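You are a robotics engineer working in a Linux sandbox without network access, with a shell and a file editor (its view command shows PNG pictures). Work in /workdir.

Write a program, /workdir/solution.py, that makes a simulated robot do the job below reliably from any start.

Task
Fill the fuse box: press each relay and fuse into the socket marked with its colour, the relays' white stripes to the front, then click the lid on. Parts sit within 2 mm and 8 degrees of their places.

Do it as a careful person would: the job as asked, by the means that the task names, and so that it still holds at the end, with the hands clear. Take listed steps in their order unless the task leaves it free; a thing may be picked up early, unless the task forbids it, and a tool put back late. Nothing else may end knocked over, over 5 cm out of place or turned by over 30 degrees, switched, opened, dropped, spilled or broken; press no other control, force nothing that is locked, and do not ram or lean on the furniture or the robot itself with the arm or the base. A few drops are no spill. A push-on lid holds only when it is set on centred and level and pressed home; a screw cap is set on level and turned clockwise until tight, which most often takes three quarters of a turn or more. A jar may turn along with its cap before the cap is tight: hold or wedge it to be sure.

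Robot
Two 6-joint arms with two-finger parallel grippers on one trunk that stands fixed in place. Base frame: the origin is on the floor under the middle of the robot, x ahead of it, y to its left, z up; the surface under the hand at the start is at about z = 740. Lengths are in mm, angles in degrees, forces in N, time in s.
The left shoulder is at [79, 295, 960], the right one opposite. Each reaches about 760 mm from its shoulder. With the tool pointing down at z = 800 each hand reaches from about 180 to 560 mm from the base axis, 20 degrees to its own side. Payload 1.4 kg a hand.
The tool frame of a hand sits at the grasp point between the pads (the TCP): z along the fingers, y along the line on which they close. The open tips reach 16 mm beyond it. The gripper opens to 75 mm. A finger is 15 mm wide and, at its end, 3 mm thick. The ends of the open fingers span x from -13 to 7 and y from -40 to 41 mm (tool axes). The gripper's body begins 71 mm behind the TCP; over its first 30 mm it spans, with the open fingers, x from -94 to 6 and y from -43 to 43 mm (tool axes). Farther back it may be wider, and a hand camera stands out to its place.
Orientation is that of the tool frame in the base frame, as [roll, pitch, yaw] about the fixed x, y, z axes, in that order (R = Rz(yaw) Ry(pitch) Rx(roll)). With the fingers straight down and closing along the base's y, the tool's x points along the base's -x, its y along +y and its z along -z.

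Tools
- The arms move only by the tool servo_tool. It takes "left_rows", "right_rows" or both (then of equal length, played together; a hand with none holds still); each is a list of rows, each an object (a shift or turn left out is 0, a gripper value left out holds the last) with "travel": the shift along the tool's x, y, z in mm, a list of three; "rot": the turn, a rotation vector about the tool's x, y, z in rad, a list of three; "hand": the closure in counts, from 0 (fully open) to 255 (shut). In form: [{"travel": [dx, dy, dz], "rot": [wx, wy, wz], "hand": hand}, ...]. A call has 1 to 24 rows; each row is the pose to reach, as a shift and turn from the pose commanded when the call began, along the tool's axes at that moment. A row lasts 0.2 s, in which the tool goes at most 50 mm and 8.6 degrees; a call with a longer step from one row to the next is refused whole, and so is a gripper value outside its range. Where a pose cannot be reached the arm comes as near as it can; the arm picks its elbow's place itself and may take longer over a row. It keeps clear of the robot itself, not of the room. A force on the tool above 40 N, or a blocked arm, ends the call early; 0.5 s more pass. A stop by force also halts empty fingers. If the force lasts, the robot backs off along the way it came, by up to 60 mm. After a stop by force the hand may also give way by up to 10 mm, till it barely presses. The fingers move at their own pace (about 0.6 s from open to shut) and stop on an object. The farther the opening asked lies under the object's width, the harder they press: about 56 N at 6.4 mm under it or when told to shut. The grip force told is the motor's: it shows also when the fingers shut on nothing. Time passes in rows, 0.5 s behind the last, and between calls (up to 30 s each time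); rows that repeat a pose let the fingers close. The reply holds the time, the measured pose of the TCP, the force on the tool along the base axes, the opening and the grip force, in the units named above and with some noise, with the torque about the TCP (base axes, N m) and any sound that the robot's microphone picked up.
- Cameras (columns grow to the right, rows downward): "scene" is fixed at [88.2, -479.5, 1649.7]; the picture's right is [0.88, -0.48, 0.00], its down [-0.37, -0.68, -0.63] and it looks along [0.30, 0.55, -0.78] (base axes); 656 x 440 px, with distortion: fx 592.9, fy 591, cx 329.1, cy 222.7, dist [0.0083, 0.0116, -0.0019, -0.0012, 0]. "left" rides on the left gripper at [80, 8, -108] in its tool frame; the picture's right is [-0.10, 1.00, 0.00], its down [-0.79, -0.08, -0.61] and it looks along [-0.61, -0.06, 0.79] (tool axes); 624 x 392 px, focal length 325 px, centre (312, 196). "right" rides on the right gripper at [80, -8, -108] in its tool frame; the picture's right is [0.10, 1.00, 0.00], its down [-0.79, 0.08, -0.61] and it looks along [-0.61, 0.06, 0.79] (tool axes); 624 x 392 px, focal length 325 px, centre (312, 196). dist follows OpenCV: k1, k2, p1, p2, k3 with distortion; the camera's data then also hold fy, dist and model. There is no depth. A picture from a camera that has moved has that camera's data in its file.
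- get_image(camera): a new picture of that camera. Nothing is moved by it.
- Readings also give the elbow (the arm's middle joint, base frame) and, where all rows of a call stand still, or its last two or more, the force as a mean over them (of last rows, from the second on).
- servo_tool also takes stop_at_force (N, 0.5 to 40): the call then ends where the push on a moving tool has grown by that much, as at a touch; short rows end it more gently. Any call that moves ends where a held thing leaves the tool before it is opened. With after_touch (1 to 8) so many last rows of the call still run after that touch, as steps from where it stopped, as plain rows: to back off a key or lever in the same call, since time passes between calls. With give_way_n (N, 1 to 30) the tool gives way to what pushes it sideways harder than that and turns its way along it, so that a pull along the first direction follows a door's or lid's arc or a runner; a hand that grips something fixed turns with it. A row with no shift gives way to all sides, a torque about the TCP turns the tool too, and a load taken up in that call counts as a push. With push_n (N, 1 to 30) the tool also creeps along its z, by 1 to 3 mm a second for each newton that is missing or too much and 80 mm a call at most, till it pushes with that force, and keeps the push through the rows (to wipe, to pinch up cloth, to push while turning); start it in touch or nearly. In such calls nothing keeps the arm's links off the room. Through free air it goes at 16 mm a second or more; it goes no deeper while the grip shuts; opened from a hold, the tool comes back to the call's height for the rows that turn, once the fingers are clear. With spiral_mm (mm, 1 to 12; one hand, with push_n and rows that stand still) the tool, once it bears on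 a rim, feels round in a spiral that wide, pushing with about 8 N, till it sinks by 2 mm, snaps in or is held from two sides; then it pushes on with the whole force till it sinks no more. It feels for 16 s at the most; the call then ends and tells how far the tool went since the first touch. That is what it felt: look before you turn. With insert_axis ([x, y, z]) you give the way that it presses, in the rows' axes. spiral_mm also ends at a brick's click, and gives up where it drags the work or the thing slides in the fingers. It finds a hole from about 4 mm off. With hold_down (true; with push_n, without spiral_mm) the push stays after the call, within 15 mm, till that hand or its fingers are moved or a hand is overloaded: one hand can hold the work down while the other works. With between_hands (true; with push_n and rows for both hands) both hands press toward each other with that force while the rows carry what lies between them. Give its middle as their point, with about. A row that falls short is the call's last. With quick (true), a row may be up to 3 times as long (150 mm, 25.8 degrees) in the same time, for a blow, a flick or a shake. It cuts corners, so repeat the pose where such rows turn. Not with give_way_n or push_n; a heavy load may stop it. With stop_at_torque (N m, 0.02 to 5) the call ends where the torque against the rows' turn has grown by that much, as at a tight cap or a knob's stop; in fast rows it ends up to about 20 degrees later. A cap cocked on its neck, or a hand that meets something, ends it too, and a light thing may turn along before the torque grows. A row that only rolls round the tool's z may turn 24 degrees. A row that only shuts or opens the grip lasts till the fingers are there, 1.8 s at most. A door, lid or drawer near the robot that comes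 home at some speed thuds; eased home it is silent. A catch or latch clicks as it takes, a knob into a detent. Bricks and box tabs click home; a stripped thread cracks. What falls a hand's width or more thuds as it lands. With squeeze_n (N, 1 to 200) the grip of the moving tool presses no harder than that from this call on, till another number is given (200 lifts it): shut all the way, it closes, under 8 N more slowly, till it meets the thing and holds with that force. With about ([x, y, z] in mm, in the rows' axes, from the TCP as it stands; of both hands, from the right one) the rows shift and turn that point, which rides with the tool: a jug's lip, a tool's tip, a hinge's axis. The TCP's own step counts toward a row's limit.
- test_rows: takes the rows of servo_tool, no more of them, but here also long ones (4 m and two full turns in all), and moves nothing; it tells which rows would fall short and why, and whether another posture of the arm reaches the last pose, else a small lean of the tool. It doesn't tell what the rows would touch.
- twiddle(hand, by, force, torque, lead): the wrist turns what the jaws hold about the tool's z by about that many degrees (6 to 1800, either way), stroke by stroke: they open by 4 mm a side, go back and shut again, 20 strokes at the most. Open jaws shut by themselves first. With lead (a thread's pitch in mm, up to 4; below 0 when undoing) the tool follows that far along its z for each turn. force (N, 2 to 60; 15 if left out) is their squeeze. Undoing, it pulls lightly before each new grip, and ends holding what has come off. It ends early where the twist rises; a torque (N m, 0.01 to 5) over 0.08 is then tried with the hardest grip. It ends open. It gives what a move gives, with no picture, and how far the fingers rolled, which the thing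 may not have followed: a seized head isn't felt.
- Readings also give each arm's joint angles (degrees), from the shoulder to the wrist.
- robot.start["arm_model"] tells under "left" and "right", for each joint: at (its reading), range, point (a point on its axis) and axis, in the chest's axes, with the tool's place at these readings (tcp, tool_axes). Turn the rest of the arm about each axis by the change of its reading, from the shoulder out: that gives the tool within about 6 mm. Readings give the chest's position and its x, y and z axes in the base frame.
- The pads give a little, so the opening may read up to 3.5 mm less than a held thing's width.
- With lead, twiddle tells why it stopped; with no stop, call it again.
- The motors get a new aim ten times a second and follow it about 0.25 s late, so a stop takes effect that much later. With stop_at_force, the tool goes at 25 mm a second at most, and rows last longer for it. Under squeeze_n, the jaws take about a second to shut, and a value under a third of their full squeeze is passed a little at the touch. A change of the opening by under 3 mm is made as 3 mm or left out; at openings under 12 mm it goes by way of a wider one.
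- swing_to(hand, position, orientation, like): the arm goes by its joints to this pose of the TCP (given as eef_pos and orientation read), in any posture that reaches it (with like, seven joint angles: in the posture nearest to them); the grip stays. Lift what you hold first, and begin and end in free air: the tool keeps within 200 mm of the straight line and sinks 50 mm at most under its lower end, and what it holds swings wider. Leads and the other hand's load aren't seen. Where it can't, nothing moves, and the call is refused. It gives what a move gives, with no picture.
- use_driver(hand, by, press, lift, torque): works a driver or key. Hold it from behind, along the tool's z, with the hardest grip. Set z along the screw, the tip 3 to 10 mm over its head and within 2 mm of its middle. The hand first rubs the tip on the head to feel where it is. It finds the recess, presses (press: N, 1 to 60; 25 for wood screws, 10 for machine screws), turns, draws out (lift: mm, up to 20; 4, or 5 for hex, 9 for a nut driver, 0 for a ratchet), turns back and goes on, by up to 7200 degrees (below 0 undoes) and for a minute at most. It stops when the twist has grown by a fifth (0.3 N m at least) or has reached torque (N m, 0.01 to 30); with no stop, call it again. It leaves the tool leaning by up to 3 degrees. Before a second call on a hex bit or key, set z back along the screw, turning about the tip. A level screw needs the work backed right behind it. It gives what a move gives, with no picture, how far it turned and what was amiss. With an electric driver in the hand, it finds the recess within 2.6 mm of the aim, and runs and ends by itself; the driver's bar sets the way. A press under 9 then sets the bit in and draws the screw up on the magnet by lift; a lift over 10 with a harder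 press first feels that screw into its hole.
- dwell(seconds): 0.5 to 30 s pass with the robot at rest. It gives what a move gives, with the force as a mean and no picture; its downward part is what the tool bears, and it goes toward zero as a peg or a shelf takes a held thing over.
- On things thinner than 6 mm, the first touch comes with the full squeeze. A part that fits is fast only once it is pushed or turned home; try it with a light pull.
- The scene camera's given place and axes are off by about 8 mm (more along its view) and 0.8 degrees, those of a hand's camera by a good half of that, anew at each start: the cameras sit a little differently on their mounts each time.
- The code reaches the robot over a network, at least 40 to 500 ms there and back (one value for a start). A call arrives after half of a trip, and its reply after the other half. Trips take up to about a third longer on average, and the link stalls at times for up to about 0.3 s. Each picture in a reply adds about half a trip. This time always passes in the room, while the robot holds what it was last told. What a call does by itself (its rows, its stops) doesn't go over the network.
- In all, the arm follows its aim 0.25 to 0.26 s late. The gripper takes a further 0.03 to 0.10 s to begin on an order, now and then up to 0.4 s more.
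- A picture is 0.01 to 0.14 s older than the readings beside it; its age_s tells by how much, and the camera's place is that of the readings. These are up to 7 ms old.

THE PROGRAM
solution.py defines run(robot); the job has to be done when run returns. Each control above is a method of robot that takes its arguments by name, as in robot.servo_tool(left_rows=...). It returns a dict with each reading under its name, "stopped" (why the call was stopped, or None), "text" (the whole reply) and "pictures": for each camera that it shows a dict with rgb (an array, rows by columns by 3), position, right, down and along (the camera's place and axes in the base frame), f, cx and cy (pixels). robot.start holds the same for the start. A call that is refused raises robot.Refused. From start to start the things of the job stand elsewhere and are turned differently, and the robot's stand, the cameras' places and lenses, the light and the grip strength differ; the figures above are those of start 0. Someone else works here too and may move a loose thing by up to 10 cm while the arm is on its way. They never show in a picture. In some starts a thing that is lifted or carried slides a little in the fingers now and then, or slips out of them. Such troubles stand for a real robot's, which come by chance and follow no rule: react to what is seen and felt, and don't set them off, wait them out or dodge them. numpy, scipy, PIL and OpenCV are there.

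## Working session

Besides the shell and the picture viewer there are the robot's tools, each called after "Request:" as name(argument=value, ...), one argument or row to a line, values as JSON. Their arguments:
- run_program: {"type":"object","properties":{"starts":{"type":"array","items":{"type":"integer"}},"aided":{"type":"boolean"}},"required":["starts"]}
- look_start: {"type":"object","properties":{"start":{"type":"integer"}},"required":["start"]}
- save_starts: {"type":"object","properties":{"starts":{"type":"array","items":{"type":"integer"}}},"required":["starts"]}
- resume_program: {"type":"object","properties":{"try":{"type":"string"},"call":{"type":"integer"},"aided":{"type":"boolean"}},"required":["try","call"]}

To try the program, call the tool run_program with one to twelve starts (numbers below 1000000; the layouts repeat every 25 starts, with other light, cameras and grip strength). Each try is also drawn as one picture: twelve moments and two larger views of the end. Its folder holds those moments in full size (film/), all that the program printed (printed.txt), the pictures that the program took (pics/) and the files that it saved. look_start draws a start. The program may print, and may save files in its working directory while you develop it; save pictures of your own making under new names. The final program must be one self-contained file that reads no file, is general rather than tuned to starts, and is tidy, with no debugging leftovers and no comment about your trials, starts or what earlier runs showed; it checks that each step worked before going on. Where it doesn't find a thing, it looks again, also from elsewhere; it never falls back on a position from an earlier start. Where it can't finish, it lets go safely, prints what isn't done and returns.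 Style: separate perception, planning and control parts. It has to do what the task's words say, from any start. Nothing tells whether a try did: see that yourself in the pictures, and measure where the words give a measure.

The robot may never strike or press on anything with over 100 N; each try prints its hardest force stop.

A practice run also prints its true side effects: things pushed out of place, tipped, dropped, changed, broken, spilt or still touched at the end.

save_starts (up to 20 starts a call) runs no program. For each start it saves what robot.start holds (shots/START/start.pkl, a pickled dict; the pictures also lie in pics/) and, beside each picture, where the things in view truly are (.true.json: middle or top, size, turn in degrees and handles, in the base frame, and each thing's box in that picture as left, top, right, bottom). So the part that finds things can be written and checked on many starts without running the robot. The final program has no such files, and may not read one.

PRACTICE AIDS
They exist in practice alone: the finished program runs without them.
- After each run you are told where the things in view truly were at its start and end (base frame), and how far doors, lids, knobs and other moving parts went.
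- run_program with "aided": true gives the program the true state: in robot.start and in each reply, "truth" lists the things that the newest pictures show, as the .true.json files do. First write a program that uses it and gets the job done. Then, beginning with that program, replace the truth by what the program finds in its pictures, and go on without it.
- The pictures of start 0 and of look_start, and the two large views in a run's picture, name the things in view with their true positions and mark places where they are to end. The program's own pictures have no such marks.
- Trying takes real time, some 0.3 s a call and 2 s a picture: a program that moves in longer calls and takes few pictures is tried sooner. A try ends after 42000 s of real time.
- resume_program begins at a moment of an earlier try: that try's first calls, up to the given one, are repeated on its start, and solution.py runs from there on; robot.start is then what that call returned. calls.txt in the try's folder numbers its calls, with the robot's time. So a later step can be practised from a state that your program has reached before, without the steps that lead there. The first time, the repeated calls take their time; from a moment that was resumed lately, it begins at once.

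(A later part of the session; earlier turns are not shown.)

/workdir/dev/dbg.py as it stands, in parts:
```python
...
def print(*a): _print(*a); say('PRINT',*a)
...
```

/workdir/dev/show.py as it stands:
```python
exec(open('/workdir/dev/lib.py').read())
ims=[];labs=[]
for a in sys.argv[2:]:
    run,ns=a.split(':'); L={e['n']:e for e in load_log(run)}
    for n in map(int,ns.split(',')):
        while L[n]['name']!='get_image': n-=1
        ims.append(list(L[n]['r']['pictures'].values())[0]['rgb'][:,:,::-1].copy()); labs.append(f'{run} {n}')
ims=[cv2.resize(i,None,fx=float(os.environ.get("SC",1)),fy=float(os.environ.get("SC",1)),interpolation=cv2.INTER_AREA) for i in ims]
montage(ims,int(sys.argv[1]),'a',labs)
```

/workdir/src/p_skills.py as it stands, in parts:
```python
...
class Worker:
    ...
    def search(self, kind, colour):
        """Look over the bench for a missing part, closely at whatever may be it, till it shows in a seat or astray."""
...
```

Request:
run_program(
  starts=[152,154,135,149,153,148,151,156],
  aided=true,
)

```text
start 152: the program ran to its end; ended at 4732 s after 1599 calls; force stops 0; side effects: none; picture: runs/051_start152/film.png
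truly, at the start (base frame, mm): grey relay middle [348.0, 370.0, 767.0], turned -102.0 degrees; black relay middle [336.0, 313.0, 767.0], turned -102.0 degrees; purple relay middle [411.0, 386.0, 767.0], turned -102.0 degrees; black relay middle [398.0, 329.0, 767.0], turned -102.0 degrees; grey relay middle [360.0, 426.0, 767.0], turned -102.0 degrees; orange fuse middle [467.0, -116.0, 765.0], turned -104.0 degrees; yellow fuse middle [411.0, -102.0, 765.0], turned -104.0 degrees; blue fuse middle [434.0, -250.0, 765.0], turned -104.0 degrees; green fuse middle [389.0, -192.0, 765.0], turned -104.0 degrees; red fuse middle [445.0, -205.0, 765.0], turned -104.0 degrees; yellow fuse middle [400.0, -147.0, 765.0], turned -104.0 degrees; orange fuse middle [456.0, -161.0, 765.0], turned -104.0 degrees; green fuse middle [378.0, -236.0, 765.0], turned -104.0 degrees; fuse box lid middle [620.0, 403.0, 773.0], turned -97.0 degrees; relay holder middle [376.0, 364.0, 750.0], turned -102.0 degrees; fuse holder middle [422.0, -176.0, 750.0], turned -104.0 degrees
truly, at the end (base frame, mm): grey relay middle [701.0, 135.0, 754.0], turned -93.0 degrees; black relay middle [552.0, 120.0, 784.0], turned -90.0 degrees; purple relay middle [552.0, 70.0, 784.0], turned -91.0 degrees; black relay middle [552.0, 20.0, 784.0], turned -91.0 degrees; grey relay middle [552.0, 170.0, 784.0], turned -90.0 degrees; orange fuse middle [498.0, -6.0, 781.0], turned -90.0 degrees; yellow fuse middle [498.0, 146.0, 781.0], turned -90.0 degrees; blue fuse middle [498.0, 116.0, 781.0], turned -90.0 degrees; green fuse middle [393.0, -28.0, 744.0], turned -86.0 degrees; red fuse middle [498.0, 55.0, 781.0], turned -90.0 degrees; yellow fuse middle [406.0, 42.0, 744.0], turned 164.0 degrees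; orange fuse middle [498.0, 177.0, 781.0], turned -90.0 degrees; green fuse middle [498.0, 85.0, 781.0], turned -90.0 degrees; fuse box lid middle [620.0, 403.0, 773.0], turned -97.0 degrees; relay holder middle [376.0, 364.0, 750.0], turned -102.0 degrees; fuse holder middle [422.0, -177.0, 750.0], turned -104.0 degrees
Setback: the grey relay slipped out of the fingers.
Setback: the grey relay wasn't found.
Setback: the blue fuse doesn't go into fuse place 3 of the fuse box.
Setback: the blue fuse has moved.
Setback: the grey relay wasn't found.
Setback: the grey relay wasn't found.
Setback: the grey relay wasn't found.
Setback: the green fuse doesn't go into fuse place 4 of the fuse box.
Setback: the green fuse doesn't go into fuse place 4 of the fuse box.
Setback: the green fuse doesn't go into fuse place 4 of the fuse box.
Setback: the green fuse has moved.
Setback: the green fuse has moved.
Setback: the green fuse has moved.
Setback: the green fuse has moved.
Not done: relay place 5 of the fuse box isn't filled; fuse place 6 of the fuse box isn't filled; fuse place 8 of the fuse box isn't filled; the lid isn't on.

start 154: the program ran to its end; ended at 1576 s after 745 calls; force stops 0; side effects: none; picture: runs/051_start154/film.png
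truly, at the start (base frame, mm): grey relay middle [316.0, 321.0, 767.0], turned -73.0 degrees; black relay middle [334.0, 265.0, 767.0], turned -73.0 degrees; purple relay middle [363.0, 366.0, 767.0], turned -73.0 degrees; black relay middle [380.0, 310.0, 767.0], turned -73.0 degrees; grey relay middle [299.0, 376.0, 767.0], turned -73.0 degrees; orange fuse middle [589.0, -62.0, 744.0], turned -55.0 degrees; yellow fuse middle [292.0, -44.0, 765.0], turned -59.0 degrees; blue fuse middle [413.0, -132.0, 765.0], turned -59.0 degrees; green fuse middle [340.0, -123.0, 765.0], turned -59.0 degrees; red fuse middle [389.0, -93.0, 765.0], turned -59.0 degrees; yellow fuse middle [316.0, -84.0, 765.0], turned -59.0 degrees; orange fuse middle [366.0, -54.0, 765.0], turned -59.0 degrees; green fuse middle [364.0, -162.0, 765.0], turned -59.0 degrees; fuse box lid middle [590.0, 429.0, 773.0], turned -82.0 degrees; relay holder middle [344.0, 329.0, 750.0], turned -73.0 degrees; scrap tray middle [405.0, -670.0, 754.0], turned -90.0 degrees
truly, at the end (base frame, mm): grey relay middle [553.0, 220.0, 784.0], turned -90.0 degrees; black relay middle [552.0, 170.0, 784.0], turned -90.0 degrees; purple relay middle [552.0, 120.0, 783.0], turned -90.0 degrees; black relay middle [552.0, 70.0, 784.0], turned -91.0 degrees; grey relay middle [552.0, 20.0, 784.0], turned -91.0 degrees; orange fuse middle [498.0, 227.0, 781.0], turned -90.0 degrees; yellow fuse middle [498.0, 74.0, 781.0], turned -90.0 degrees; blue fuse middle [498.0, 166.0, 781.0], turned 90.0 degrees; green fuse middle [498.0, 13.0, 781.0], turned 90.0 degrees; red fuse middle [498.0, 105.0, 781.0], turned -90.0 degrees; yellow fuse middle [498.0, 196.0, 781.0], turned 90.0 degrees; orange fuse middle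 [498.0, 44.0, 781.0], turned -90.0 degrees; green fuse middle [498.0, 135.0, 781.0], turned -90.0 degrees; fuse box lid middle [520.0, 120.0, 801.0], turned -90.0 degrees; relay holder middle [344.0, 329.0, 750.0], turned -73.0 degrees; scrap tray middle [405.0, -670.0, 754.0], turned -90.0 degrees
Setback: the yellow fuse isn't where it was.
Setback: the green fuse doesn't go into fuse place 4 of the fuse box.
All relays and fuses are in and the lid is on.

start 135: the program ran to its end; ended at 2342 s after 1064 calls; force stops 0; side effects: none; picture: runs/051_start135/film.png
truly, at the start (base frame, mm): grey relay middle [319.0, 270.0, 767.0], turned -61.0 degrees; black relay middle [348.0, 219.0, 767.0], turned -61.0 degrees; purple relay middle [356.0, 324.0, 767.0], turned -61.0 degrees; black relay middle [384.0, 273.0, 767.0], turned -61.0 degrees; grey relay middle [291.0, 321.0, 767.0], turned -61.0 degrees; orange fuse middle [369.0, -134.0, 765.0], turned -85.0 degrees; yellow fuse middle [311.0, -139.0, 765.0], turned -85.0 degrees; blue fuse middle [381.0, -272.0, 765.0], turned -85.0 degrees; green fuse middle [319.0, -231.0, 765.0], turned -85.0 degrees; red fuse middle [377.0, -226.0, 765.0], turned -85.0 degrees; yellow fuse middle [315.0, -185.0, 765.0], turned -85.0 degrees; orange fuse middle [373.0, -180.0, 765.0], turned -85.0 degrees; green fuse middle [323.0, -277.0, 765.0], turned -85.0 degrees; fuse box lid middle [630.0, 350.0, 773.0], turned -75.0 degrees; fuse holder middle [346.0, -205.0, 750.0], turned -85.0 degrees; relay holder middle [345.0, 284.0, 750.0], turned -61.0 degrees
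truly, at the end (base frame, mm): grey relay middle [553.0, -80.0, 784.0], turned -90.0 degrees; black relay middle [552.0, -30.0, 784.0], turned -90.0 degrees; purple relay middle [552.0, 20.0, 784.0], turned -91.0 degrees; black relay middle [552.0, 70.0, 784.0], turned -90.0 degrees; grey relay middle [552.0, 120.0, 783.0], turned -91.0 degrees; orange fuse middle [498.0, -56.0, 781.0], turned -90.0 degrees; yellow fuse middle [498.0, -26.0, 781.0], turned -90.0 degrees; blue fuse middle [498.0, 66.0, 781.0], turned -90.0 degrees; green fuse middle [498.0, -87.0, 781.0], turned -90.0 degrees; red fuse middle [498.0, 5.0, 781.0], turned 90.0 degrees; yellow fuse middle [498.0, 96.0, 781.0], turned -90.0 degrees; orange fuse middle [498.0, 127.0, 781.0], turned -90.0 degrees; green fuse middle [498.0, 35.0, 781.0], turned -90.0 degrees; fuse box lid middle [520.0, 20.0, 801.0], turned -90.0 degrees; relay holder middle [345.0, 284.0, 750.0], turned -61.0 degrees; fuse holder middle [348.0, -209.0, 750.0], turned -85.0 degrees
Setback: the blue fuse doesn't go into fuse place 3 of the fuse box.
Setback: the blue fuse doesn't go into fuse place 3 of the fuse box.
Setback: the green fuse doesn't go into fuse place 4 of the fuse box.
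Setback: the green fuse has moved.
Setback: the green fuse doesn't go into fuse place 4 of the fuse box.
Setback: the green fuse doesn't go into fuse place 4 of the fuse box.
Setback: the red fuse has moved.
Setback: the fingers missed the lid's handle.
All relays and fuses are in and the lid is on.

start 149: the program ran to its end; ended at 2634 s after 936 calls; force stops 2, the hardest at 41 N; side effects: none; picture: runs/051_start149/film.png
truly, at the start (base frame, mm): grey relay middle [416.0, 278.0, 767.0], turned -67.0 degrees; black relay middle [439.0, 225.0, 767.0], turned -67.0 degrees; purple relay middle [458.0, 328.0, 767.0], turned -67.0 degrees; black relay middle [481.0, 275.0, 767.0], turned -67.0 degrees; grey relay middle [393.0, 331.0, 767.0], turned -67.0 degrees; orange fuse middle [515.0, -178.0, 765.0], turned -63.0 degrees; yellow fuse middle [464.0, -205.0, 765.0], turned -63.0 degrees; blue fuse middle [579.0, -301.0, 765.0], turned -63.0 degrees; green fuse middle [506.0, -287.0, 765.0], turned -63.0 degrees; red fuse middle [558.0, -260.0, 765.0], turned -63.0 degrees; yellow fuse middle [485.0, -246.0, 765.0], turned -63.0 degrees; orange fuse middle [536.0, -219.0, 765.0], turned -63.0 degrees; green fuse middle [527.0, -328.0, 765.0], turned -63.0 degrees; fuse box lid middle [613.0, 371.0, 773.0], turned -85.0 degrees; relay holder middle [442.0, 290.0, 750.0], turned -67.0 degrees; scrap tray middle [405.0, -770.0, 754.0], turned -90.0 degrees
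truly, at the end (base frame, mm): grey relay middle [552.0, 120.0, 784.0], turned -91.0 degrees; black relay middle [552.0, -30.0, 784.0], turned -91.0 degrees; purple relay middle [552.0, 20.0, 784.0], turned -91.0 degrees; black relay middle [552.0, 70.0, 784.0], turned -91.0 degrees; grey relay middle [552.0, -80.0, 784.0], turned -89.0 degrees; orange fuse middle [498.0, 127.0, 781.0], turned -90.0 degrees; yellow fuse middle [498.0, 96.0, 781.0], turned -90.0 degrees; blue fuse middle [360.0, 67.0, 757.0], turned -90.0 degrees; green fuse middle [498.0, 35.0, 781.0], turned -90.0 degrees; red fuse middle [498.0, 5.0, 781.0], turned -90.0 degrees; yellow fuse middle [498.0, -26.0, 781.0], turned -90.0 degrees; orange fuse middle [498.0, -56.0, 781.0], turned -90.0 degrees; green fuse middle [357.0, -328.0, 757.0], turned -62.0 degrees; fuse box lid middle [613.0, 371.0, 773.0], turned -85.0 degrees; relay holder middle [442.0, 290.0, 750.0], turned -67.0 degrees; fuse holder middle [521.0, -253.0, 750.0], turned -63.0 degrees
Setback: the blue fuse has moved.
Setback: the blue fuse has moved.
Setback: the blue fuse has moved.
Setback: the blue fuse has moved.
Setback: the blue fuse doesn't go into fuse place 3 of the fuse box.
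Setback: the blue fuse doesn't go into fuse place 3 of the fuse box.
Setback: the blue fuse has moved.
Setback: the green fuse has moved.
Setback: the green fuse has moved.
Setback: the green fuse has moved.
Setback: the green fuse has moved.
Not done: fuse place 3 of the fuse box isn't filled; fuse place 8 of the fuse box isn't filled; the lid isn't on.

start 153: the program ran to its end; ended at 2523 s after 1003 calls; force stops 5, the hardest at 55 N; side effects: none; picture: runs/051_start153/film.png
truly, at the start (base frame, mm): grey relay middle [326.0, 277.0, 767.0], turned -69.0 degrees; black relay middle [346.0, 223.0, 767.0], turned -69.0 degrees; purple relay middle [369.0, 325.0, 767.0], turned -69.0 degrees; black relay middle [390.0, 271.0, 767.0], turned -69.0 degrees; grey relay middle [305.0, 331.0, 767.0], turned -69.0 degrees; orange fuse middle [364.0, -85.0, 765.0], turned -68.0 degrees; yellow fuse middle [310.0, -107.0, 765.0], turned -68.0 degrees; blue fuse middle [416.0, -214.0, 765.0], turned -68.0 degrees; green fuse middle [345.0, -192.0, 765.0], turned -68.0 degrees; red fuse middle [398.0, -171.0, 765.0], turned -68.0 degrees; yellow fuse middle [327.0, -150.0, 765.0], turned -68.0 degrees; orange fuse middle [381.0, -128.0, 765.0], turned -68.0 degrees; green fuse middle [362.0, -235.0, 765.0], turned -68.0 degrees; fuse box lid middle [561.0, 395.0, 773.0], turned -69.0 degrees; fuse holder middle [363.0, -160.0, 750.0], turned -68.0 degrees; relay holder middle [353.0, 287.0, 750.0], turned -69.0 degrees
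truly, at the end (base frame, mm): grey relay middle [552.0, -30.0, 784.0], turned -90.0 degrees; black relay middle [552.0, 120.0, 784.0], turned -91.0 degrees; purple relay middle [552.0, 70.0, 783.0], turned -91.0 degrees; black relay middle [552.0, 20.0, 784.0], turned -91.0 degrees; grey relay middle [552.0, 170.0, 784.0], turned -91.0 degrees; orange fuse middle [498.0, 177.0, 781.0], turned -90.0 degrees; yellow fuse middle [498.0, 24.0, 781.0], turned -90.0 degrees; blue fuse middle [363.0, 87.0, 744.0], turned -73.0 degrees; green fuse middle [498.0, 85.0, 781.0], turned -90.0 degrees; red fuse middle [363.0, 47.0, 744.0], turned -127.0 degrees; yellow fuse middle [498.0, 146.0, 781.0], turned -90.0 degrees; orange fuse middle [498.0, -6.0, 781.0], turned -90.0 degrees; green fuse middle [395.0, 20.0, 744.0], turned 151.0 degrees; fuse box lid middle [561.0, 395.0, 773.0], turned -69.0 degrees; relay holder middle [353.0, 287.0, 750.0], turned -69.0 degrees; fuse holder middle [363.0, -161.0, 750.0], turned -68.0 degrees
Setback: the blue fuse isn't where it was.
Setback: the blue fuse has moved.
Setback: the blue fuse doesn't go into fuse place 3 of the fuse box.
Setback: the blue fuse has moved.
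Setback: the green fuse has moved.
Setback: the fingers missed the green fuse.
Setback: the green fuse has moved.
Setback: the fingers missed the green fuse.
Setback: the green fuse has moved.
Setback: the red fuse has moved.
Setback: the red fuse doesn't go into fuse place 3 of the fuse box.
Setback: the red fuse doesn't go into fuse place 3 of the fuse box.
Setback: the blue fuse has moved.
Setback: the blue fuse has moved.
Setback: the blue fuse has moved.
Setback: the blue fuse has moved.
Setback: the blue fuse isn't where it was.
Setback: the blue fuse isn't where it was.
Setback: the blue fuse isn't where it was.
Setback: the blue fuse isn't where it was.
Setback: the blue fuse isn't where it was.
Setback: the blue fuse isn't where it was.
Setback: the blue fuse isn't where it was.
Setback: the blue fuse isn't where it was.
Setback: the blue fuse isn't where it was.
Setback: the blue fuse isn't where it was.
Setback: the green fuse isn't where it was.
Setback: the green fuse isn't where it was.
Setback: the green fuse isn't where it was.
Setback: the green fuse has moved.
Setback: the green fuse isn't where it was.
Setback: the green fuse isn't where it was.
Setback: the green fuse isn't where it was.
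Setback: the green fuse isn't where it was.
Setback: the green fuse isn't where it was.
Setback: the green fuse isn't where it was.
Setback: the green fuse isn't where it was.
Setback: the green fuse isn't where it was.
Setback: the green fuse isn't where it was.
Setback: the green fuse isn't where it was.
Setback: the red fuse isn't where it was.
Setback: the red fuse has moved.
Setback: the red fuse isn't where it was.
Setback: the red fuse isn't where it was.
Not done: fuse place 3 of the fuse box isn't filled; fuse place 5 of the fuse box isn't filled; fuse place 8 of the fuse box isn't filled; the lid isn't on.

start 148: the program ran to its end; ended at 1363 s after 565 calls; force stops 0; side effects: none; picture: runs/051_start148/film.png
truly, at the start (base frame, mm): grey relay middle [429.0, 169.0, 767.0], turned -103.0 degrees; black relay middle [417.0, 112.0, 767.0], turned -103.0 degrees; purple relay middle [492.0, 184.0, 767.0], turned -103.0 degrees; black relay middle [480.0, 128.0, 767.0], turned -103.0 degrees; grey relay middle [442.0, 225.0, 767.0], turned -103.0 degrees; orange fuse middle [371.0, -183.0, 765.0], turned -53.0 degrees; yellow fuse middle [325.0, -218.0, 765.0], turned -53.0 degrees; blue fuse middle [454.0, -293.0, 765.0], turned -53.0 degrees; green fuse middle [380.0, -291.0, 765.0], turned -53.0 degrees; red fuse middle [427.0, -256.0, 765.0], turned -53.0 degrees; yellow fuse middle [353.0, -254.0, 765.0], turned -53.0 degrees; orange fuse middle [399.0, -220.0, 765.0], turned -53.0 degrees; green fuse middle [408.0, -328.0, 765.0], turned -53.0 degrees; fuse box lid middle [620.0, 248.0, 773.0], turned -87.0 degrees; fuse holder middle [390.0, -255.0, 750.0], turned -53.0 degrees; relay holder middle [458.0,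 162.0, 750.0], turned -103.0 degrees
truly, at the end (base frame, mm): grey relay middle [552.0, -180.0, 784.0], turned -90.0 degrees; black relay middle [552.0, -130.0, 784.0], turned -90.0 degrees; purple relay middle [552.0, -80.0, 784.0], turned -90.0 degrees; black relay middle [552.0, -30.0, 784.0], turned -91.0 degrees; grey relay middle [552.0, 20.0, 784.0], turned -91.0 degrees; orange fuse middle [498.0, 27.0, 781.0], turned -90.0 degrees; yellow fuse middle [498.0, -126.0, 781.0], turned -90.0 degrees; blue fuse middle [498.0, -34.0, 781.0], turned -90.0 degrees; green fuse middle [498.0, -65.0, 781.0], turned -90.0 degrees; red fuse middle [498.0, -95.0, 781.0], turned -90.0 degrees; yellow fuse middle [498.0, -4.0, 781.0], turned -90.0 degrees; orange fuse middle [498.0, -156.0, 781.0], turned -90.0 degrees; green fuse middle [498.0, -187.0, 781.0], turned -90.0 degrees; fuse box lid middle [520.0, -80.0, 801.0], turned -90.0 degrees; fuse holder middle [390.0, -256.0, 750.0], turned -53.0 degrees
Setback: the orange fuse has moved.
Setback: the orange fuse has moved.
All relays and fuses are in and the lid is on.

start 151: the program ran to its end; ended at 2671 s after 890 calls; force stops 0; side effects: none; picture: runs/051_start151/film.png
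truly, at the start (base frame, mm): grey relay middle [409.0, 232.0, 767.0], turned -52.0 degrees; black relay middle [444.0, 186.0, 767.0], turned -52.0 degrees; purple relay middle [436.0, 291.0, 767.0], turned -52.0 degrees; black relay middle [472.0, 245.0, 767.0], turned -52.0 degrees; grey relay middle [373.0, 278.0, 767.0], turned -52.0 degrees; orange fuse middle [590.0, -174.0, 765.0], turned -97.0 degrees; yellow fuse middle [532.0, -167.0, 765.0], turned -97.0 degrees; blue fuse middle [573.0, -311.0, 765.0], turned -97.0 degrees; green fuse middle [521.0, -259.0, 765.0], turned -97.0 degrees; red fuse middle [578.0, -266.0, 765.0], turned -97.0 degrees; yellow fuse middle [527.0, -213.0, 765.0], turned -97.0 degrees; orange fuse middle [584.0, -220.0, 765.0], turned -97.0 degrees; green fuse middle [515.0, -304.0, 765.0], turned -97.0 degrees; fuse box lid middle [609.0, 353.0, 773.0], turned -93.0 degrees; relay holder middle [431.0, 250.0, 750.0], turned -52.0 degrees; scrap tray middle [405.0, -770.0, 754.0], turned -90.0 degrees
truly, at the end (base frame, mm): grey relay middle [552.0, -80.0, 785.0], turned -90.0 degrees; black relay middle [552.0, -30.0, 784.0], turned -91.0 degrees; purple relay middle [552.0, 20.0, 784.0], turned -91.0 degrees; black relay middle [552.0, 70.0, 784.0], turned -91.0 degrees; grey relay middle [552.0, 120.0, 784.0], turned -91.0 degrees; orange fuse middle [498.0, 127.0, 781.0], turned -90.0 degrees; yellow fuse middle [498.0, -26.0, 781.0], turned -90.0 degrees; blue fuse middle [374.0, -135.0, 744.0], turned 64.0 degrees; green fuse middle [354.0, -147.0, 750.0], turned 38.0 degrees; red fuse middle [346.0, -200.0, 744.0], turned -111.0 degrees; yellow fuse middle [498.0, 96.0, 781.0], turned -90.0 degrees; orange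 fuse middle [498.0, -56.0, 781.0], turned -90.0 degrees; green fuse middle [498.0, 35.0, 781.0], turned -90.0 degrees; fuse box lid middle [578.0, 442.0, 773.0], turned -93.0 degrees; relay holder middle [435.0, 252.0, 750.0], turned -50.0 degrees; fuse holder middle [552.0, -240.0, 750.0], turned -97.0 degrees
Setback: the blue fuse has moved.
Setback: the blue fuse doesn't go into fuse place 3 of the fuse box.
Setback: the blue fuse doesn't go into fuse place 3 of the fuse box.
Setback: the green fuse has moved.
Setback: the green fuse has moved.
Setback: the green fuse isn't where it was.
Setback: the green fuse isn't where it was.
Setback: the green fuse isn't where it was.
Setback: the red fuse has moved.
Setback: the red fuse isn't where it was.
Setback: the red fuse isn't where it was.
Setback: the red fuse isn't where it was.
Setback: the red fuse isn't where it was.
Setback: the blue fuse has moved.
Setback: the fingers missed the blue fuse.
Setback: the blue fuse has moved.
Setback: the blue fuse has moved.
Setback: the blue fuse has moved.
Setback: the blue fuse has moved.
Setback: the blue fuse isn't where it was.
Setback: the blue fuse has moved.
Setback: the blue fuse has moved.
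Setback: the blue fuse has moved.
Setback: the blue fuse has moved.
Setback: the blue fuse has moved.
Setback: the blue fuse has moved.
Setback: the blue fuse isn't where it was.
Setback: the green fuse isn't where it was.
Setback: the green fuse isn't where it was.
Setback: the green fuse isn't where it was.
Setback: the green fuse isn't where it was.
Setback: the green fuse isn't where it was.
Setback: the green fuse isn't where it was.
Setback: the green fuse isn't where it was.
Setback: the green fuse isn't where it was.
Setback: the green fuse isn't where it was.
Setback: the green fuse isn't where it was.
Setback: the green fuse isn't where it was.
Setback: the green fuse isn't where it was.
Setback: the green fuse isn't where it was.
Setback: the green fuse isn't where it was.
Setback: the red fuse isn't where it was.
Setback: the red fuse isn't where it was.
Setback: the red fuse isn't where it was.
Setback: the red fuse isn't where it was.
Setback: the red fuse isn't where it was.
Setback: the red fuse isn't where it was.
Not done: fuse place 3 of the fuse box isn't filled; fuse place 5 of the fuse box isn't filled; fuse place 8 of the fuse box isn't filled; the lid isn't on.

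start 156: the program ran to its end; ended at 2224 s after 979 calls; force stops 4, the hardest at 46 N; side effects: none; picture: runs/051_start156/film.png
truly, at the start (base frame, mm): grey relay middle [354.0, 200.0, 767.0], turned -101.0 degrees; black relay middle [343.0, 143.0, 767.0], turned -101.0 degrees; purple relay middle [416.0, 218.0, 767.0], turned -101.0 degrees; black relay middle [406.0, 161.0, 767.0], turned -101.0 degrees; grey relay middle [365.0, 257.0, 767.0], turned -101.0 degrees; orange fuse middle [384.0, -145.0, 765.0], turned -100.0 degrees; yellow fuse middle [327.0, -135.0, 765.0], turned -100.0 degrees; blue fuse middle [360.0, -281.0, 765.0], turned -100.0 degrees; green fuse middle [311.0, -226.0, 765.0], turned -100.0 degrees; red fuse middle [368.0, -236.0, 765.0], turned -100.0 degrees; yellow fuse middle [319.0, -181.0, 765.0], turned -100.0 degrees; orange fuse middle [376.0, -191.0, 765.0], turned -100.0 degrees; green fuse middle [303.0, -271.0, 765.0], turned -100.0 degrees; fuse box lid middle [616.0, 349.0, 773.0], turned -94.0 degrees; fuse holder middle [343.0, -208.0, 750.0], turned -100.0 degrees; relay holder middle [382.0, 195.0, 750.0], turned -101.0 degrees
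truly, at the end (base frame, mm): grey relay middle [552.0, -80.0, 784.0], turned -90.0 degrees; black relay middle [552.0, -30.0, 784.0], turned -90.0 degrees; purple relay middle [552.0, 20.0, 784.0], turned -91.0 degrees; black relay middle [552.0, 70.0, 784.0], turned -91.0 degrees; grey relay middle [552.0, 120.0, 784.0], turned -91.0 degrees; orange fuse middle [498.0, -56.0, 781.0], turned -90.0 degrees; yellow fuse middle [498.0, -26.0, 781.0], turned -90.0 degrees; blue fuse middle [498.0, 66.0, 781.0], turned 90.0 degrees; green fuse middle [498.0, -87.0, 781.0], turned -90.0 degrees; red fuse middle [498.0, 5.0, 781.0], turned -90.0 degrees; yellow fuse middle [498.0, 96.0, 781.0], turned 90.0 degrees; orange fuse middle [498.0, 127.0, 781.0], turned 90.0 degrees; green fuse middle [498.0, 35.0, 781.0], turned -90.0 degrees; fuse box lid middle [520.0, 20.0, 801.0], turned -90.0 degrees; relay holder middle [383.0, 195.0, 750.0], turned -101.0 degrees; fuse holder middle [343.0, -207.0, 750.0], turned -100.0 degrees
Setback: the orange fuse has moved.
Setback: the blue fuse isn't where it was.
Setback: the blue fuse isn't where it was.
Setback: the blue fuse isn't where it was.
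Setback: the blue fuse isn't where it was.
Setback: the blue fuse isn't where it was.
Setback: the blue fuse doesn't go into fuse place 3 of the fuse box.
Setback: the blue fuse doesn't go into fuse place 3 of the fuse box.
Setback: the blue fuse has moved.
Setback: the blue fuse doesn't go into fuse place 3 of the fuse box.
All relays and fuses are in and the lid is on.
```

```bash
cd /workdir; cat > dev/t127.py <<'E'
import glob,re,sys
for f in sorted(glob.glob(f'/workdir/runs/{sys.argv[1]}*/trace.txt')):
    L=[re.sub(r'^\[(\d+) \d+s\] *',r'\1 ',l.rstrip()) for l in open(f)]
    filled=set()
    for i,l in enumerate(L):
        if ' seat fuse place' in l and 'box' in l and l.endswith('True'): filled.add(l.split()[4])
        if ' REGRASP (' in l and ', 30.0,' in l and 'fuse place' in l:
            out=[]
            for m in L[i+1:]:
                if ' REGRASP' in m or ' CARRY' in m or 'STRAY' in m: break
                if 'FELT' in m: out.append('felt '+m.split('[')[1].split()[2] )
                if 'truth held' in m and not any('hover' in o for o in out): out.append('hover tilt '+re.search(r', (\d+)\) believed',m)[1] if 'None' not in m else 'hover ?')
                if 'ENTRY' in m:
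                    v=re.findall(r'-?\d+\.?\d*',m.split('[')[-1]); out.append('('+','.join('%.1f'%float(x) for x in v[:3])+')')
                if 'PRINT' in m: out.append(m.split('PRINT Setback: the')[1][:25])
                if ' seat ' in m: out.append('OK' ); break
            print(f.split('/')[-2][-3:],l.split()[0],''.join(sorted(filled)),re.sub(r' +',' ',re.sub(r'leeway [\d.]+|of the fuse|fuse place|[\',()]|30.0','',l.split('REGRASP')[1])),'|',re.sub(r' +',' ',' '.join(out)))
E
python dev/t127.py 051
```

```text
135 290 12  left yaw -60 lean 45 -> 3 box 18.5 | hover tilt 4 felt -3.06 (0.5,-2.5,10.5) (-0.3,-2.5,10.9) (-0.6,-3.0,10.9) (0.4,-2.1,10.7) (0.0,-1.2,10.7) (-2.4,-1.1,11.1) (-0.2,-1.9,11.0) blue fuse doesn't go int
135 373 12  left yaw -31 lean 45 -> 3 box 12.0 | hover tilt 2 felt -1.56 (0.5,0.1,11.7) (0.3,-3.5,12.2) (-0.3,-0.8,11.8) (-0.1,-1.1,11.9) (0.5,-3.8,11.8) (-1.2,-1.4,11.9) (0.1,-1.5,11.9) blue fuse doesn't go int
135 439 12  right yaw 86 lean 45 -> 2 holder 3.0 | hover tilt 2 (2.4,-2.8,15.0) (-3.8,-4.0,15.9) (-0.2,-2.1,16.6) (0.2,-0.5,6.9) OK
135 544 123  left yaw -60 lean 45 -> 4 box 12.5 | hover tilt 5 felt -3.64 (-0.4,-3.2,10.3) (-0.1,-1.9,10.4) (-0.3,-3.5,10.6) (0.1,-2.7,10.2) (2.5,-0.1,25.3) green fuse doesn't go in
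135 623 123  left yaw -89 lean 45 -> 4 box 11.5 | hover tilt 1 felt -3.75 (-0.2,-3.0,11.5) (-0.5,-2.6,11.6) (-0.7,-3.8,11.6) (-0.1,-2.4,11.4) (2.9,0.0,24.5) green fuse doesn't go in
135 714 123  left yaw -23 lean 45 -> 4 box 5.8 | hover tilt 3 felt -3.42 (0.2,-2.4,10.4) (-0.1,-2.0,10.5) (-0.7,-3.4,10.5) (-0.4,-2.0,10.7) (-0.5,-2.4,11.2) (-0.9,-1.7,10.5) (0.1,-1.7,10.5) green fuse doesn't go in
135 797 123  right yaw -29 lean 45 -> 2 holder 3.0 | hover tilt 3 (1.0,0.5,7.0) OK
135 895 1234  right yaw 119 lean 45 -> 3 holder 3.0 | hover tilt 3 (4.5,-2.7,15.6) (0.4,-0.2,6.8) OK
148 307 12  right yaw -29 lean 45 -> 2 holder 3.0 | hover tilt 2 (0.6,0.4,7.6) OK
148 375 123  right yaw -47 lean 45 -> 2 holder 3.0 | hover tilt 2 (0.2,0.1,6.2) OK
148 501 1234568  right yaw -32 lean 45 -> 1 holder 3.0 | hover tilt 2 (1.5,1.8,9.0) OK
149 293 12  left yaw -89 lean 45 -> 3 box 12.8 |  blue fuse has moved.
149 303 12  left yaw -89 lean 45 -> 3 box 12.6 |  blue fuse has moved.
149 311 12  left yaw -89 lean 45 -> 3 box 12.5 |  blue fuse has moved.
149 419 124567  left yaw -89 lean 45 -> 3 box 22.2 | hover tilt 4 felt -2.49 (-2.5,-1.1,12.3) (0.2,-4.3,12.1) (-2.5,-0.8,12.2) (-0.3,-2.0,12.3) (0.6,-0.8,12.3) (-2.0,-0.9,11.6) (-1.1,-1.1,12.0) blue fuse doesn't go int
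149 485 124567  left yaw -85 lean 45 -> 3 box 11.4 | hover tilt 2 felt -3.35 (-2.7,-1.6,12.6) (0.2,-2.7,11.5) (-5.9,-0.9,12.1) (-0.4,-1.3,11.8) (3.0,-3.8,12.8) (-6.3,-0.6,12.1) (-2.2,-1.1,11.8) blue fuse doesn't go int
151 256 126  left yaw -90 lean 45 -> 3 box 17.6 | hover tilt 2 felt -1.98 (0.4,-3.7,11.7) (0.3,-1.7,11.5) (-0.7,-4.2,12.2) (0.0,-3.4,11.6) (0.7,-2.1,11.5) (-3.8,-2.4,11.8) (0.2,-3.0,11.8) blue fuse doesn't go int
151 339 126  left yaw -121 lean 45 -> 3 box 12.0 | hover tilt 2 felt -3.61 (0.1,-3.9,11.9) (0.2,-2.6,12.0) (-1.9,-4.5,12.2) (0.2,-3.7,11.8) (0.5,-3.0,12.1) (-3.5,-3.5,12.1) (0.6,-1.6,11.9) blue fuse doesn't go int
151 449 126  left yaw -60 lean 45 -> 4 box 11.1 |  green fuse has moved.
151 457 126  left yaw -61 lean 45 -> 4 box 11.3 |  green fuse has moved.
151 465 126  left yaw -60 lean 45 -> 4 box 11.5 |  green fuse isn't where i
151 473 126  left yaw -60 lean 45 -> 4 box 11.5 |  green fuse isn't where i
151 481 126  left yaw -60 lean 45 -> 4 box 11.5 |  green fuse isn't where i
151 542 1246  left yaw -111 lean 45 -> 3 box 7.2 |  red fuse isn't where it 
151 552 1246  left yaw -111 lean 45 -> 3 box 7.2 |  red fuse isn't where it 
151 562 1246  left yaw -110 lean 45 -> 3 box 7.2 |  red fuse isn't where it 
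151 572 1246  left yaw -111 lean 45 -> 3 box 7.2 |  red fuse isn't where it 
151 605 12467  left yaw -56 lean 45 -> 3 box 7.2 |  blue fuse has moved.
151 613 12467  left yaw -57 lean 45 -> 3 box 7.2 |  fingers missed the blue 
151 626 12467  left yaw -49 lean 45 -> 3 box 7.2 |  blue fuse has moved.
151 634 12467  left yaw -49 lean 45 -> 3 box 7.2 |  blue fuse has moved.
151 642 12467  left yaw -49 lean 45 -> 3 box 7.2 |  blue fuse has moved.
151 650 12467  left yaw -49 lean 45 -> 3 box 7.2 |  blue fuse has moved.
151 658 12467  left yaw -49 lean 45 -> 3 box 7.2 |  blue fuse isn't where it
151 666 12467  left yaw -49 lean 45 -> 3 box 7.2 |  blue fuse has moved.
151 674 12467  left yaw -49 lean 45 -> 3 box 7.2 |  blue fuse has moved.
151 682 12467  left yaw -49 lean 45 -> 3 box 7.2 |  blue fuse has moved.
151 690 12467  left yaw -49 lean 45 -> 3 box 7.2 |  blue fuse has moved.
151 698 12467  left yaw -49 lean 45 -> 3 box 7.2 |  blue fuse has moved.
151 706 12467  left yaw -49 lean 45 -> 3 box 7.2 |  blue fuse has moved.
151 714 12467  left yaw -49 lean 45 -> 3 box 7.2 |  blue fuse isn't where it
151 722 12467  left yaw -29 lean 45 -> 3 box 7.2 |  green fuse isn't where i
151 730 12467  left yaw -28 lean 45 -> 3 box 7.2 |  green fuse isn't where i
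151 738 12467  left yaw -34 lean 45 -> 3 box 7.2 |  green fuse isn't where i
151 746 12467  left yaw -32 lean 45 -> 3 box 7.2 |  green fuse isn't where i
151 754 12467  left yaw -28 lean 45 -> 3 box 7.2 |  green fuse isn't where i
151 762 12467  left yaw -34 lean 45 -> 3 box 7.2 |  green fuse isn't where i
151 770 12467  left yaw -28 lean 45 -> 3 box 7.2 |  green fuse isn't where i
151 778 12467  left yaw -28 lean 45 -> 3 box 7.2 |  green fuse isn't where i
151 786 12467  left yaw -29 lean 45 -> 3 box 7.2 |  green fuse isn't where i
151 794 12467  left yaw -34 lean 45 -> 3 box 7.2 |  green fuse isn't where i
151 802 12467  left yaw -28 lean 45 -> 3 box 7.2 |  green fuse isn't where i
151 810 12467  left yaw -28 lean 45 -> 3 box 7.2 |  green fuse isn't where i
151 818 12467  left yaw -28 lean 45 -> 3 box 7.2 |  green fuse isn't where i
151 826 12467  left yaw -28 lean 45 -> 3 box 7.2 |  green fuse isn't where i
151 834 12467  left yaw -110 lean 45 -> 3 box 7.2 |  red fuse isn't where it 
151 844 12467  left yaw -110 lean 45 -> 3 box 7.2 |  red fuse isn't where it 
151 854 12467  left yaw -111 lean 45 -> 3 box 7.2 |  red fuse isn't where it 
151 864 12467  left yaw -110 lean 45 -> 3 box 7.2 |  red fuse isn't where it 
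151 874 12467  left yaw -110 lean 45 -> 3 box 7.2 |  red fuse isn't where it Traceback (most recent call last):
  File "/workdir/dev/t127.py", line 15, in <module>
    if 'PRINT' in m: out.append(m.split('PRINT Setback: the')[1][:25])
                                ~~~~~~~~~~~~~~~~~~~~~~~~~~~~~^^^
IndexError: list index out of range
```

```bash
cd /workdir && sed -i "s/if 'PRINT' in m: out/if 'PRINT Setback' in m: out/" dev/t127.py && python dev/t127.py 051_start152 051; python dev/t127.py 051_start154;  python dev/t127.py 051_start156; python dev/t127.py 051_start153 | cut -c1-200 | head -24; awk -F'[][ ]' '$2>=290 && $2<=330' runs/051_start149/trace.txt | cut -c1-220
```

```text
152 303 12  left yaw -59 lean 45 -> 3 box 18.6 | hover tilt 4 felt -4.71 (0.0,-2.8,11.4) (0.1,-1.4,11.6) (-3.3,-3.2,12.0) (-0.1,-1.6,11.6) (2.6,-3.1,12.6) (-3.7,-2.9,11.8) (0.1,-1.1,11.4) blue fuse doesn't go int
152 386 12  left yaw -126 lean 45 -> 4 box 14.6 |  blue fuse has moved.
152 398 12  left yaw -126 lean 45 -> 4 box 14.1 | hover tilt 1 felt 1.13 (0.0,-1.2,9.7) OK
152 880 123  left yaw -59 lean 45 -> 4 box 12.3 | hover tilt 3 felt -2.34 (-0.1,-2.7,12.3) (0.2,-2.2,12.1) (-0.9,-3.1,12.2) (-0.0,-2.3,11.7) (0.2,-2.8,12.2) (-1.0,-2.8,12.7) (-0.0,-2.4,12.1) green fuse doesn't go in
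152 946 123  left yaw -86 lean 45 -> 4 box 12.0 | hover tilt 1 felt -5.51 (-0.4,-3.5,11.5) (0.2,-2.7,11.2) (-1.3,-2.6,11.4) (-0.4,-2.8,11.1) (0.7,-2.5,11.3) (-2.0,-0.3,11.5) (-0.2,-2.1,11.3) green fuse doesn't go in
152 1011 123  left yaw -86 lean 45 -> 4 box 7.2 | hover tilt 1 felt -4.29 (-0.1,-3.2,11.8) (-0.1,-2.6,12.2) (-0.9,-3.4,11.9) (-0.3,-2.4,11.9) (0.4,-2.9,11.4) (-3.3,0.6,17.9) (-0.1,-2.6,11.9) green fuse doesn't go in
154 64   left yaw -60 lean 45 -> 4 box 22.7 | hover tilt 2 felt -2.3 (-0.8,-0.3,11.1) (1.2,-0.4,11.2) (-0.6,0.0,8.9) OK
154 270 1  left yaw -0 lean 45 -> 4 box 28.8 | hover tilt 2 felt 0.46 (0.5,0.2,9.8) OK
154 355 12  left yaw 31 lean 45 -> 4 box 28.9 | hover tilt 1 felt -0.62 (0.4,-1.5,11.9) (1.7,-1.9,11.6) (-1.0,-2.0,13.0) (-0.7,-0.4,13.2) (0.1,0.4,8.8) OK
154 452 123  left yaw 31 lean 45 -> 4 box 28.8 | hover tilt 2 felt -3.97 (-2.0,-1.5,12.2) (0.5,-1.9,11.4) (-1.9,-2.1,11.7) (-2.0,-0.5,12.1) (1.2,-1.6,12.0) (-1.9,-1.8,11.9) (-1.7,0.3,12.2) green fuse doesn't go in
154 516 123  right yaw 102 lean 45 -> 2 holder 3.0 | hover tilt 2 (0.3,0.0,7.3) OK
156 194   left yaw -59 lean 45 -> 3 box 19.6 | hover tilt 2 felt 0.31 (0.2,0.1,7.8) OK
156 386 16  left yaw -63 lean 45 -> 3 box 10.5 |  blue fuse isn't where it
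156 394 16  left yaw -63 lean 45 -> 3 box 10.5 |  blue fuse isn't where it
156 402 16  left yaw -63 lean 45 -> 3 box 10.5 |  blue fuse isn't where it
156 410 16  left yaw -63 lean 45 -> 3 box 10.5 |  blue fuse isn't where it
156 418 16  left yaw -63 lean 45 -> 3 box 10.5 |  blue fuse isn't where it
156 538 145678  left yaw -6 lean 45 -> 3 box 10.6 | hover tilt 2 felt 0.75 (-0.6,-2.9,11.8) (1.0,-0.5,11.0) (-2.7,-1.2,13.5) (-1.1,-2.5,12.5) (1.7,-3.2,13.8) (-2.9,-1.2,13.5) (0.1,-0.0,9.3) OK
156 625 1245678  left yaw -64 lean 45 -> 3 box 17.9 | hover tilt 2 felt -3.27 (0.2,-1.2,10.7) (0.3,-1.8,10.8) (-1.4,-2.2,10.7) (-0.0,-1.8,10.5) (0.2,-3.3,10.9) (-1.2,-1.7,10.6) (0.0,-2.7,10.9) blue fuse doesn't go int
156 709 1245678  left yaw 33 lean 45 -> 3 box 12.0 | hover tilt 2 felt -1.56 (-1.4,-0.5,12.6) (-0.1,-3.4,11.6) (-3.4,-0.1,12.4) (-1.7,-1.1,12.1) (2.6,-2.2,12.8) (-3.3,-0.3,12.4) (-1.6,-2.0,12.4) blue fuse doesn't go int
156 802 1245678  left yaw -29 lean 45 -> 3 box 7.2 | hover tilt 2 felt -0.57 (0.2,-2.3,11.9) (0.1,-3.8,11.9) (-0.8,-3.3,12.1) (-0.0,-1.6,12.0) (-0.2,-3.4,11.9) (-1.0,-1.9,11.9) (-0.0,-2.4,12.1) blue fuse doesn't go int
156 904 1245678  right yaw 2 lean 45 -> 3 holder 3.0 | hover tilt 2 (0.9,-0.2,5.2) OK
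153 279 12  left yaw -61 lean 45 -> 3 box 18.6 | hover tilt 5 felt -3.45 (0.2,-4.3,11.7) (-0.1,-2.5,11.6) (-2.3,-2.7,12.1) (-0.3,-2.0,12.3) (2.6,-3.1,12.6) (-3.2,-3.1,12.3) (-0.3,-2.2,12.1) blue fuse 
153 396 12  left yaw -31 lean 45 -> 4 box 14.1 |  green fuse has moved.
153 402 12  left yaw -30 lean 45 -> 4 box 14.1 |  fingers missed the green
153 413 12  left yaw -31 lean 45 -> 4 box 14.1 |  green fuse has moved.
153 419 12  left yaw -29 lean 45 -> 4 box 14.1 |  fingers missed the green
153 430 12  left yaw -31 lean 45 -> 4 box 14.1 |  green fuse has moved.
153 518 124  left yaw -31 lean 45 -> 3 box 12.0 | hover tilt 4 felt -2.72 (-0.2,-2.9,11.8) (0.9,-2.6,12.0) (-0.8,-3.1,11.9) (-0.1,-2.3,11.9) (0.3,-2.7,11.6) (-1.2,-1.8,11.8) (-0.1,-1.6,11.6) red fuse 
153 599 124  left yaw -92 lean 45 -> 3 box 7.2 | hover tilt 1 felt -2.33 (-0.0,-2.8,11.6) (-0.2,-1.8,11.9) (-0.9,-4.1,11.9) (-0.7,-2.3,11.8) (0.8,-2.7,11.7) (-2.5,-1.4,12.1) (0.2,-1.8,11.8) red fuse d
153 743 12467  right yaw 110 lean 45 -> 1 holder 3.0 |  blue fuse has moved.
153 751 12467  right yaw 110 lean 45 -> 1 holder 3.0 |  blue fuse has moved.
153 759 12467  right yaw 109 lean 45 -> 1 holder 3.0 |  blue fuse has moved.
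153 767 12467  right yaw 110 lean 45 -> 1 holder 3.0 |  blue fuse has moved.
153 775 12467  right yaw 110 lean 45 -> 1 holder 3.0 |  blue fuse isn't where it
153 783 12467  right yaw 110 lean 45 -> 1 holder 3.0 |  blue fuse isn't where it
153 791 12467  right yaw 110 lean 45 -> 1 holder 3.0 |  blue fuse isn't where it
153 799 12467  right yaw 110 lean 45 -> 1 holder 3.0 |  blue fuse isn't where it
153 807 12467  right yaw 110 lean 45 -> 1 holder 3.0 |  blue fuse isn't where it
153 815 12467  right yaw 110 lean 45 -> 1 holder 3.0 |  blue fuse isn't where it
153 823 12467  right yaw 110 lean 45 -> 1 holder 3.0 |  blue fuse isn't where it
153 831 12467  right yaw 110 lean 45 -> 1 holder 3.0 |  blue fuse isn't where it
153 839 12467  right yaw 110 lean 45 -> 1 holder 3.0 |  blue fuse isn't where it
153 847 12467  right yaw 110 lean 45 -> 1 holder 3.0 |  blue fuse isn't where it
153 855 12467  right yaw -28 lean 45 -> 1 holder 3.0 |  green fuse isn't where i
153 865 12467  right yaw -29 lean 45 -> 1 holder 3.0 |  green fuse isn't where i
[293 671s]   identify [ 366.05 -160.17  740.  ] [ 368.86 -150.83  738.65   -0.     -0.   -178.71]
[293 671s] STRAY blue fuse (array([ 368.86, -150.83,  738.65,   -0.  ,   -0.  , -178.71]), 'pins', array([ 0.02, -1.  , -0.  ])) [([362.0, -140.0, 744.0], -83.0, 90)]
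[293 671s] REGRASP ('left', 30.0, 'yaw -89 lean 45', 'leeway 6.6', '->', 'fuse place 3 of the fuse box', '12.8')
[296 689s]   see blue fuse left [ 365.56 -135.43  723.16   -0.      0.   -170.88] sup 0.76 32 sag [ 4.38 -1.05]
[296 689s]    truth stray ([362.0, -140.0, 744.0], -83.0, 90) believed [ 366.52 -141.35  727.66]
[298 692s]   see blue fuse left [ 373.75 -125.19  734.98   -0.      0.   -170.74] sup 0.88 59 sag [ 4.6 -2. ]
[298 692s]    truth stray ([362.0, -140.0, 744.0], -83.0, 90) believed [ 374.71 -131.12  739.48]
[298 692s] PRINT Setback: the blue fuse has moved.
[303 704s]   identify [ 364.89 -158.98  740.  ] [ 368.97 -150.76  738.62   -0.     -0.   -178.91]
[303 704s] STRAY blue fuse (array([ 368.97, -150.76,  738.62,   -0.  ,   -0.  , -178.91]), 'pins', array([ 0.02, -1.  , -0.  ])) [([362.0, -140.0, 744.0], -83.0, 90)]
[303 704s] REGRASP ('left', 30.0, 'yaw -89 lean 45', 'leeway 6.6', '->', 'fuse place 3 of the fuse box', '12.6')
[306 721s]   see blue fuse left [ 373.77 -121.93  737.67   -0.      0.   -171.79] sup 0.96 49 sag [ 4.85 -2.79]
[306 721s]    truth stray ([362.0, -140.0, 744.0], -83.0, 90) believed [ 374.62 -127.87  742.17]
[306 721s] PRINT Setback: the blue fuse has moved.
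[311 734s]   identify [ 365.13 -159.27  740.  ] [ 368.58 -150.03  738.85   -0.     -0.   -178.57]
[311 734s] STRAY blue fuse (array([ 368.58, -150.03,  738.85,   -0.  ,   -0.  , -178.57]), 'pins', array([ 0.02, -1.  , -0.  ])) [([362.0, -140.0, 744.0], -83.0, 90)]
[311 734s] REGRASP ('left', 30.0, 'yaw -89 lean 45', 'leeway 6.6', '->', 'fuse place 3 of the fuse box', '12.5')
[314 750s]   see blue fuse left [ 376.2  -122.93  738.11   -0.      0.   -171.99] sup 1.00 49 sag [ 4.98 -3.3 ]
[314 750s]    truth stray ([362.0, -140.0, 744.0], -83.0, 90) believed [ 377.03 -128.88  742.61]
[314 750s] PRINT Setback: the blue fuse has moved.
[314 750s] CARRY right green from fuse holder (-29, -23) to fuse place 4 of the fuse box lean 36 room 43
[317 759s]   see fuse holder right [ 541.36 -262.59  755.68   -0.      0.     21.36] sup 0.94 290 sag [-2.71 -5.61]
[319 762s]   see fuse holder right [ 541.65 -263.22  755.07   -0.      0.     21.39] sup 0.90 397 sag [-2.61 -5.56]
[321 766s]   took [-1.14  0.64 -0.2  -0.31  0.22  0.16] gap 7.8
[324 772s]   held [ 1.09 -0.56 -0.09  0.27 -2.48 -0.15] sup 0.95 52
[324 772s]   see fuse box right [532.98   5.97 774.61   0.    -0.    -6.08] sup 0.87 1174 sag [-2.76 -0.85]
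[326 775s]   held [ 1.52 -0.6   0.35  0.28 -3.89 -0.48] sup 0.98 54
[326 775s]   see fuse box right [532.45   6.07 774.48   0.    -0.    -5.29] sup 0.84 1211 sag [-3.19 -0.12]
[328 783s]   held [ 0.13 -0.51 -0.7   0.16  0.19 -0.07] sup 0.89 51
[328 783s]   inbox [-22.37  14.95   6.63   0.95   3.34   0.56] F [2.7 4.1 4.1] lead [-0.67  0.75 -1.07]
[328 783s] ENTRY fuse right aimed 2 [-7.   -4.92] [ 0.18 -0.29  6.63  0.95  3.34  0.56]
[330 788s] REPLY ['heard: snap']
```

```bash
cd /workdir && SC=0.52 python dev/show.py 4 051_start149:293,296,298,306 051_start151:449,452,460,468,545,608,610,629,725,728 051_start156:300 | tail -3; grep -n "isn't where" runs/051_start156/trace.txt | head -3;  grep -n "isn't where" runs/051_start153/trace.txt | head -3; awk -F'[][ ]' '$2>=449 && $2<=470' runs/051_start151/trace.txt | cut -c1-220
```

```text
272:[389 863s] PRINT Setback: the blue fuse isn't where it was.
277:[397 898s] PRINT Setback: the blue fuse isn't where it was.
282:[405 932s] PRINT Setback: the blue fuse isn't where it was.
199:[250 440s] PRINT Setback: the blue fuse isn't where it was.
635:[778 1769s] PRINT Setback: the blue fuse isn't where it was.
640:[786 1797s] PRINT Setback: the blue fuse isn't where it was.
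[449 1044s]   identify [ 373.69 -141.42  740.  ] [ 380.36 -147.13  729.4    -0.     -0.   -150.34]
[449 1044s] STRAY green fuse (array([ 380.36, -147.13,  729.4 ,   -0.  ,   -0.  , -150.34]), 'pins', array([ 0.49, -0.87, -0.  ])) [([361.0, -152.0, 753.0], -36.0, 90)]
[449 1044s] REGRASP ('left', 30.0, 'yaw -60 lean 45', 'leeway 6.6', '->', 'fuse place 4 of the fuse box', '11.1')
[452 1068s]   see green fuse left [ 355.37 -146.57  748.72    0.      0.   -154.48] sup 0.84 52 sag [0.48 2.3 ]
[452 1068s]    truth stray ([361.0, -152.0, 753.0], -36.0, 90) believed [ 357.95 -151.98  753.22]
[452 1068s] PRINT Setback: the green fuse has moved.
[457 1080s]   identify [ 372.57 -141.94  740.  ] [ 379.84 -147.09  729.49   -0.     -0.   -150.54]
[457 1080s] STRAY green fuse (array([ 379.84, -147.09,  729.49,   -0.  ,   -0.  , -150.54]), 'pins', array([ 0.49, -0.87, -0.  ])) [([361.0, -152.0, 753.0], -36.0, 90)]
[457 1080s] REGRASP ('left', 30.0, 'yaw -61 lean 45', 'leeway 6.6', '->', 'fuse place 4 of the fuse box', '11.3')
[460 1104s]   see green fuse left [ 353.75 -148.08  748.1     0.      0.   -153.85] sup 0.61 39 sag [-0.27  2.58]
[460 1104s]    truth stray ([361.0, -152.0, 753.0], -36.0, 90) believed [ 356.39 -153.47  752.6 ]
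[460 1104s] PRINT Setback: the green fuse has moved.
[465 1116s]   identify [ 372.96 -142.05  740.  ] [ 379.75 -146.66  729.66   -0.     -0.   -150.21]
[465 1116s] STRAY green fuse (array([ 379.75, -146.66,  729.66,   -0.  ,   -0.  , -150.21]), 'pins', array([ 0.5 , -0.87, -0.  ])) [([361.0, -152.0, 753.0], -36.0, 90)]
[465 1116s] REGRASP ('left', 30.0, 'yaw -60 lean 45', 'leeway 6.6', '->', 'fuse place 4 of the fuse box', '11.5')
[468 1142s]   see green fuse left NONE
[468 1142s] PRINT Setback: the green fuse isn't where it was.
```

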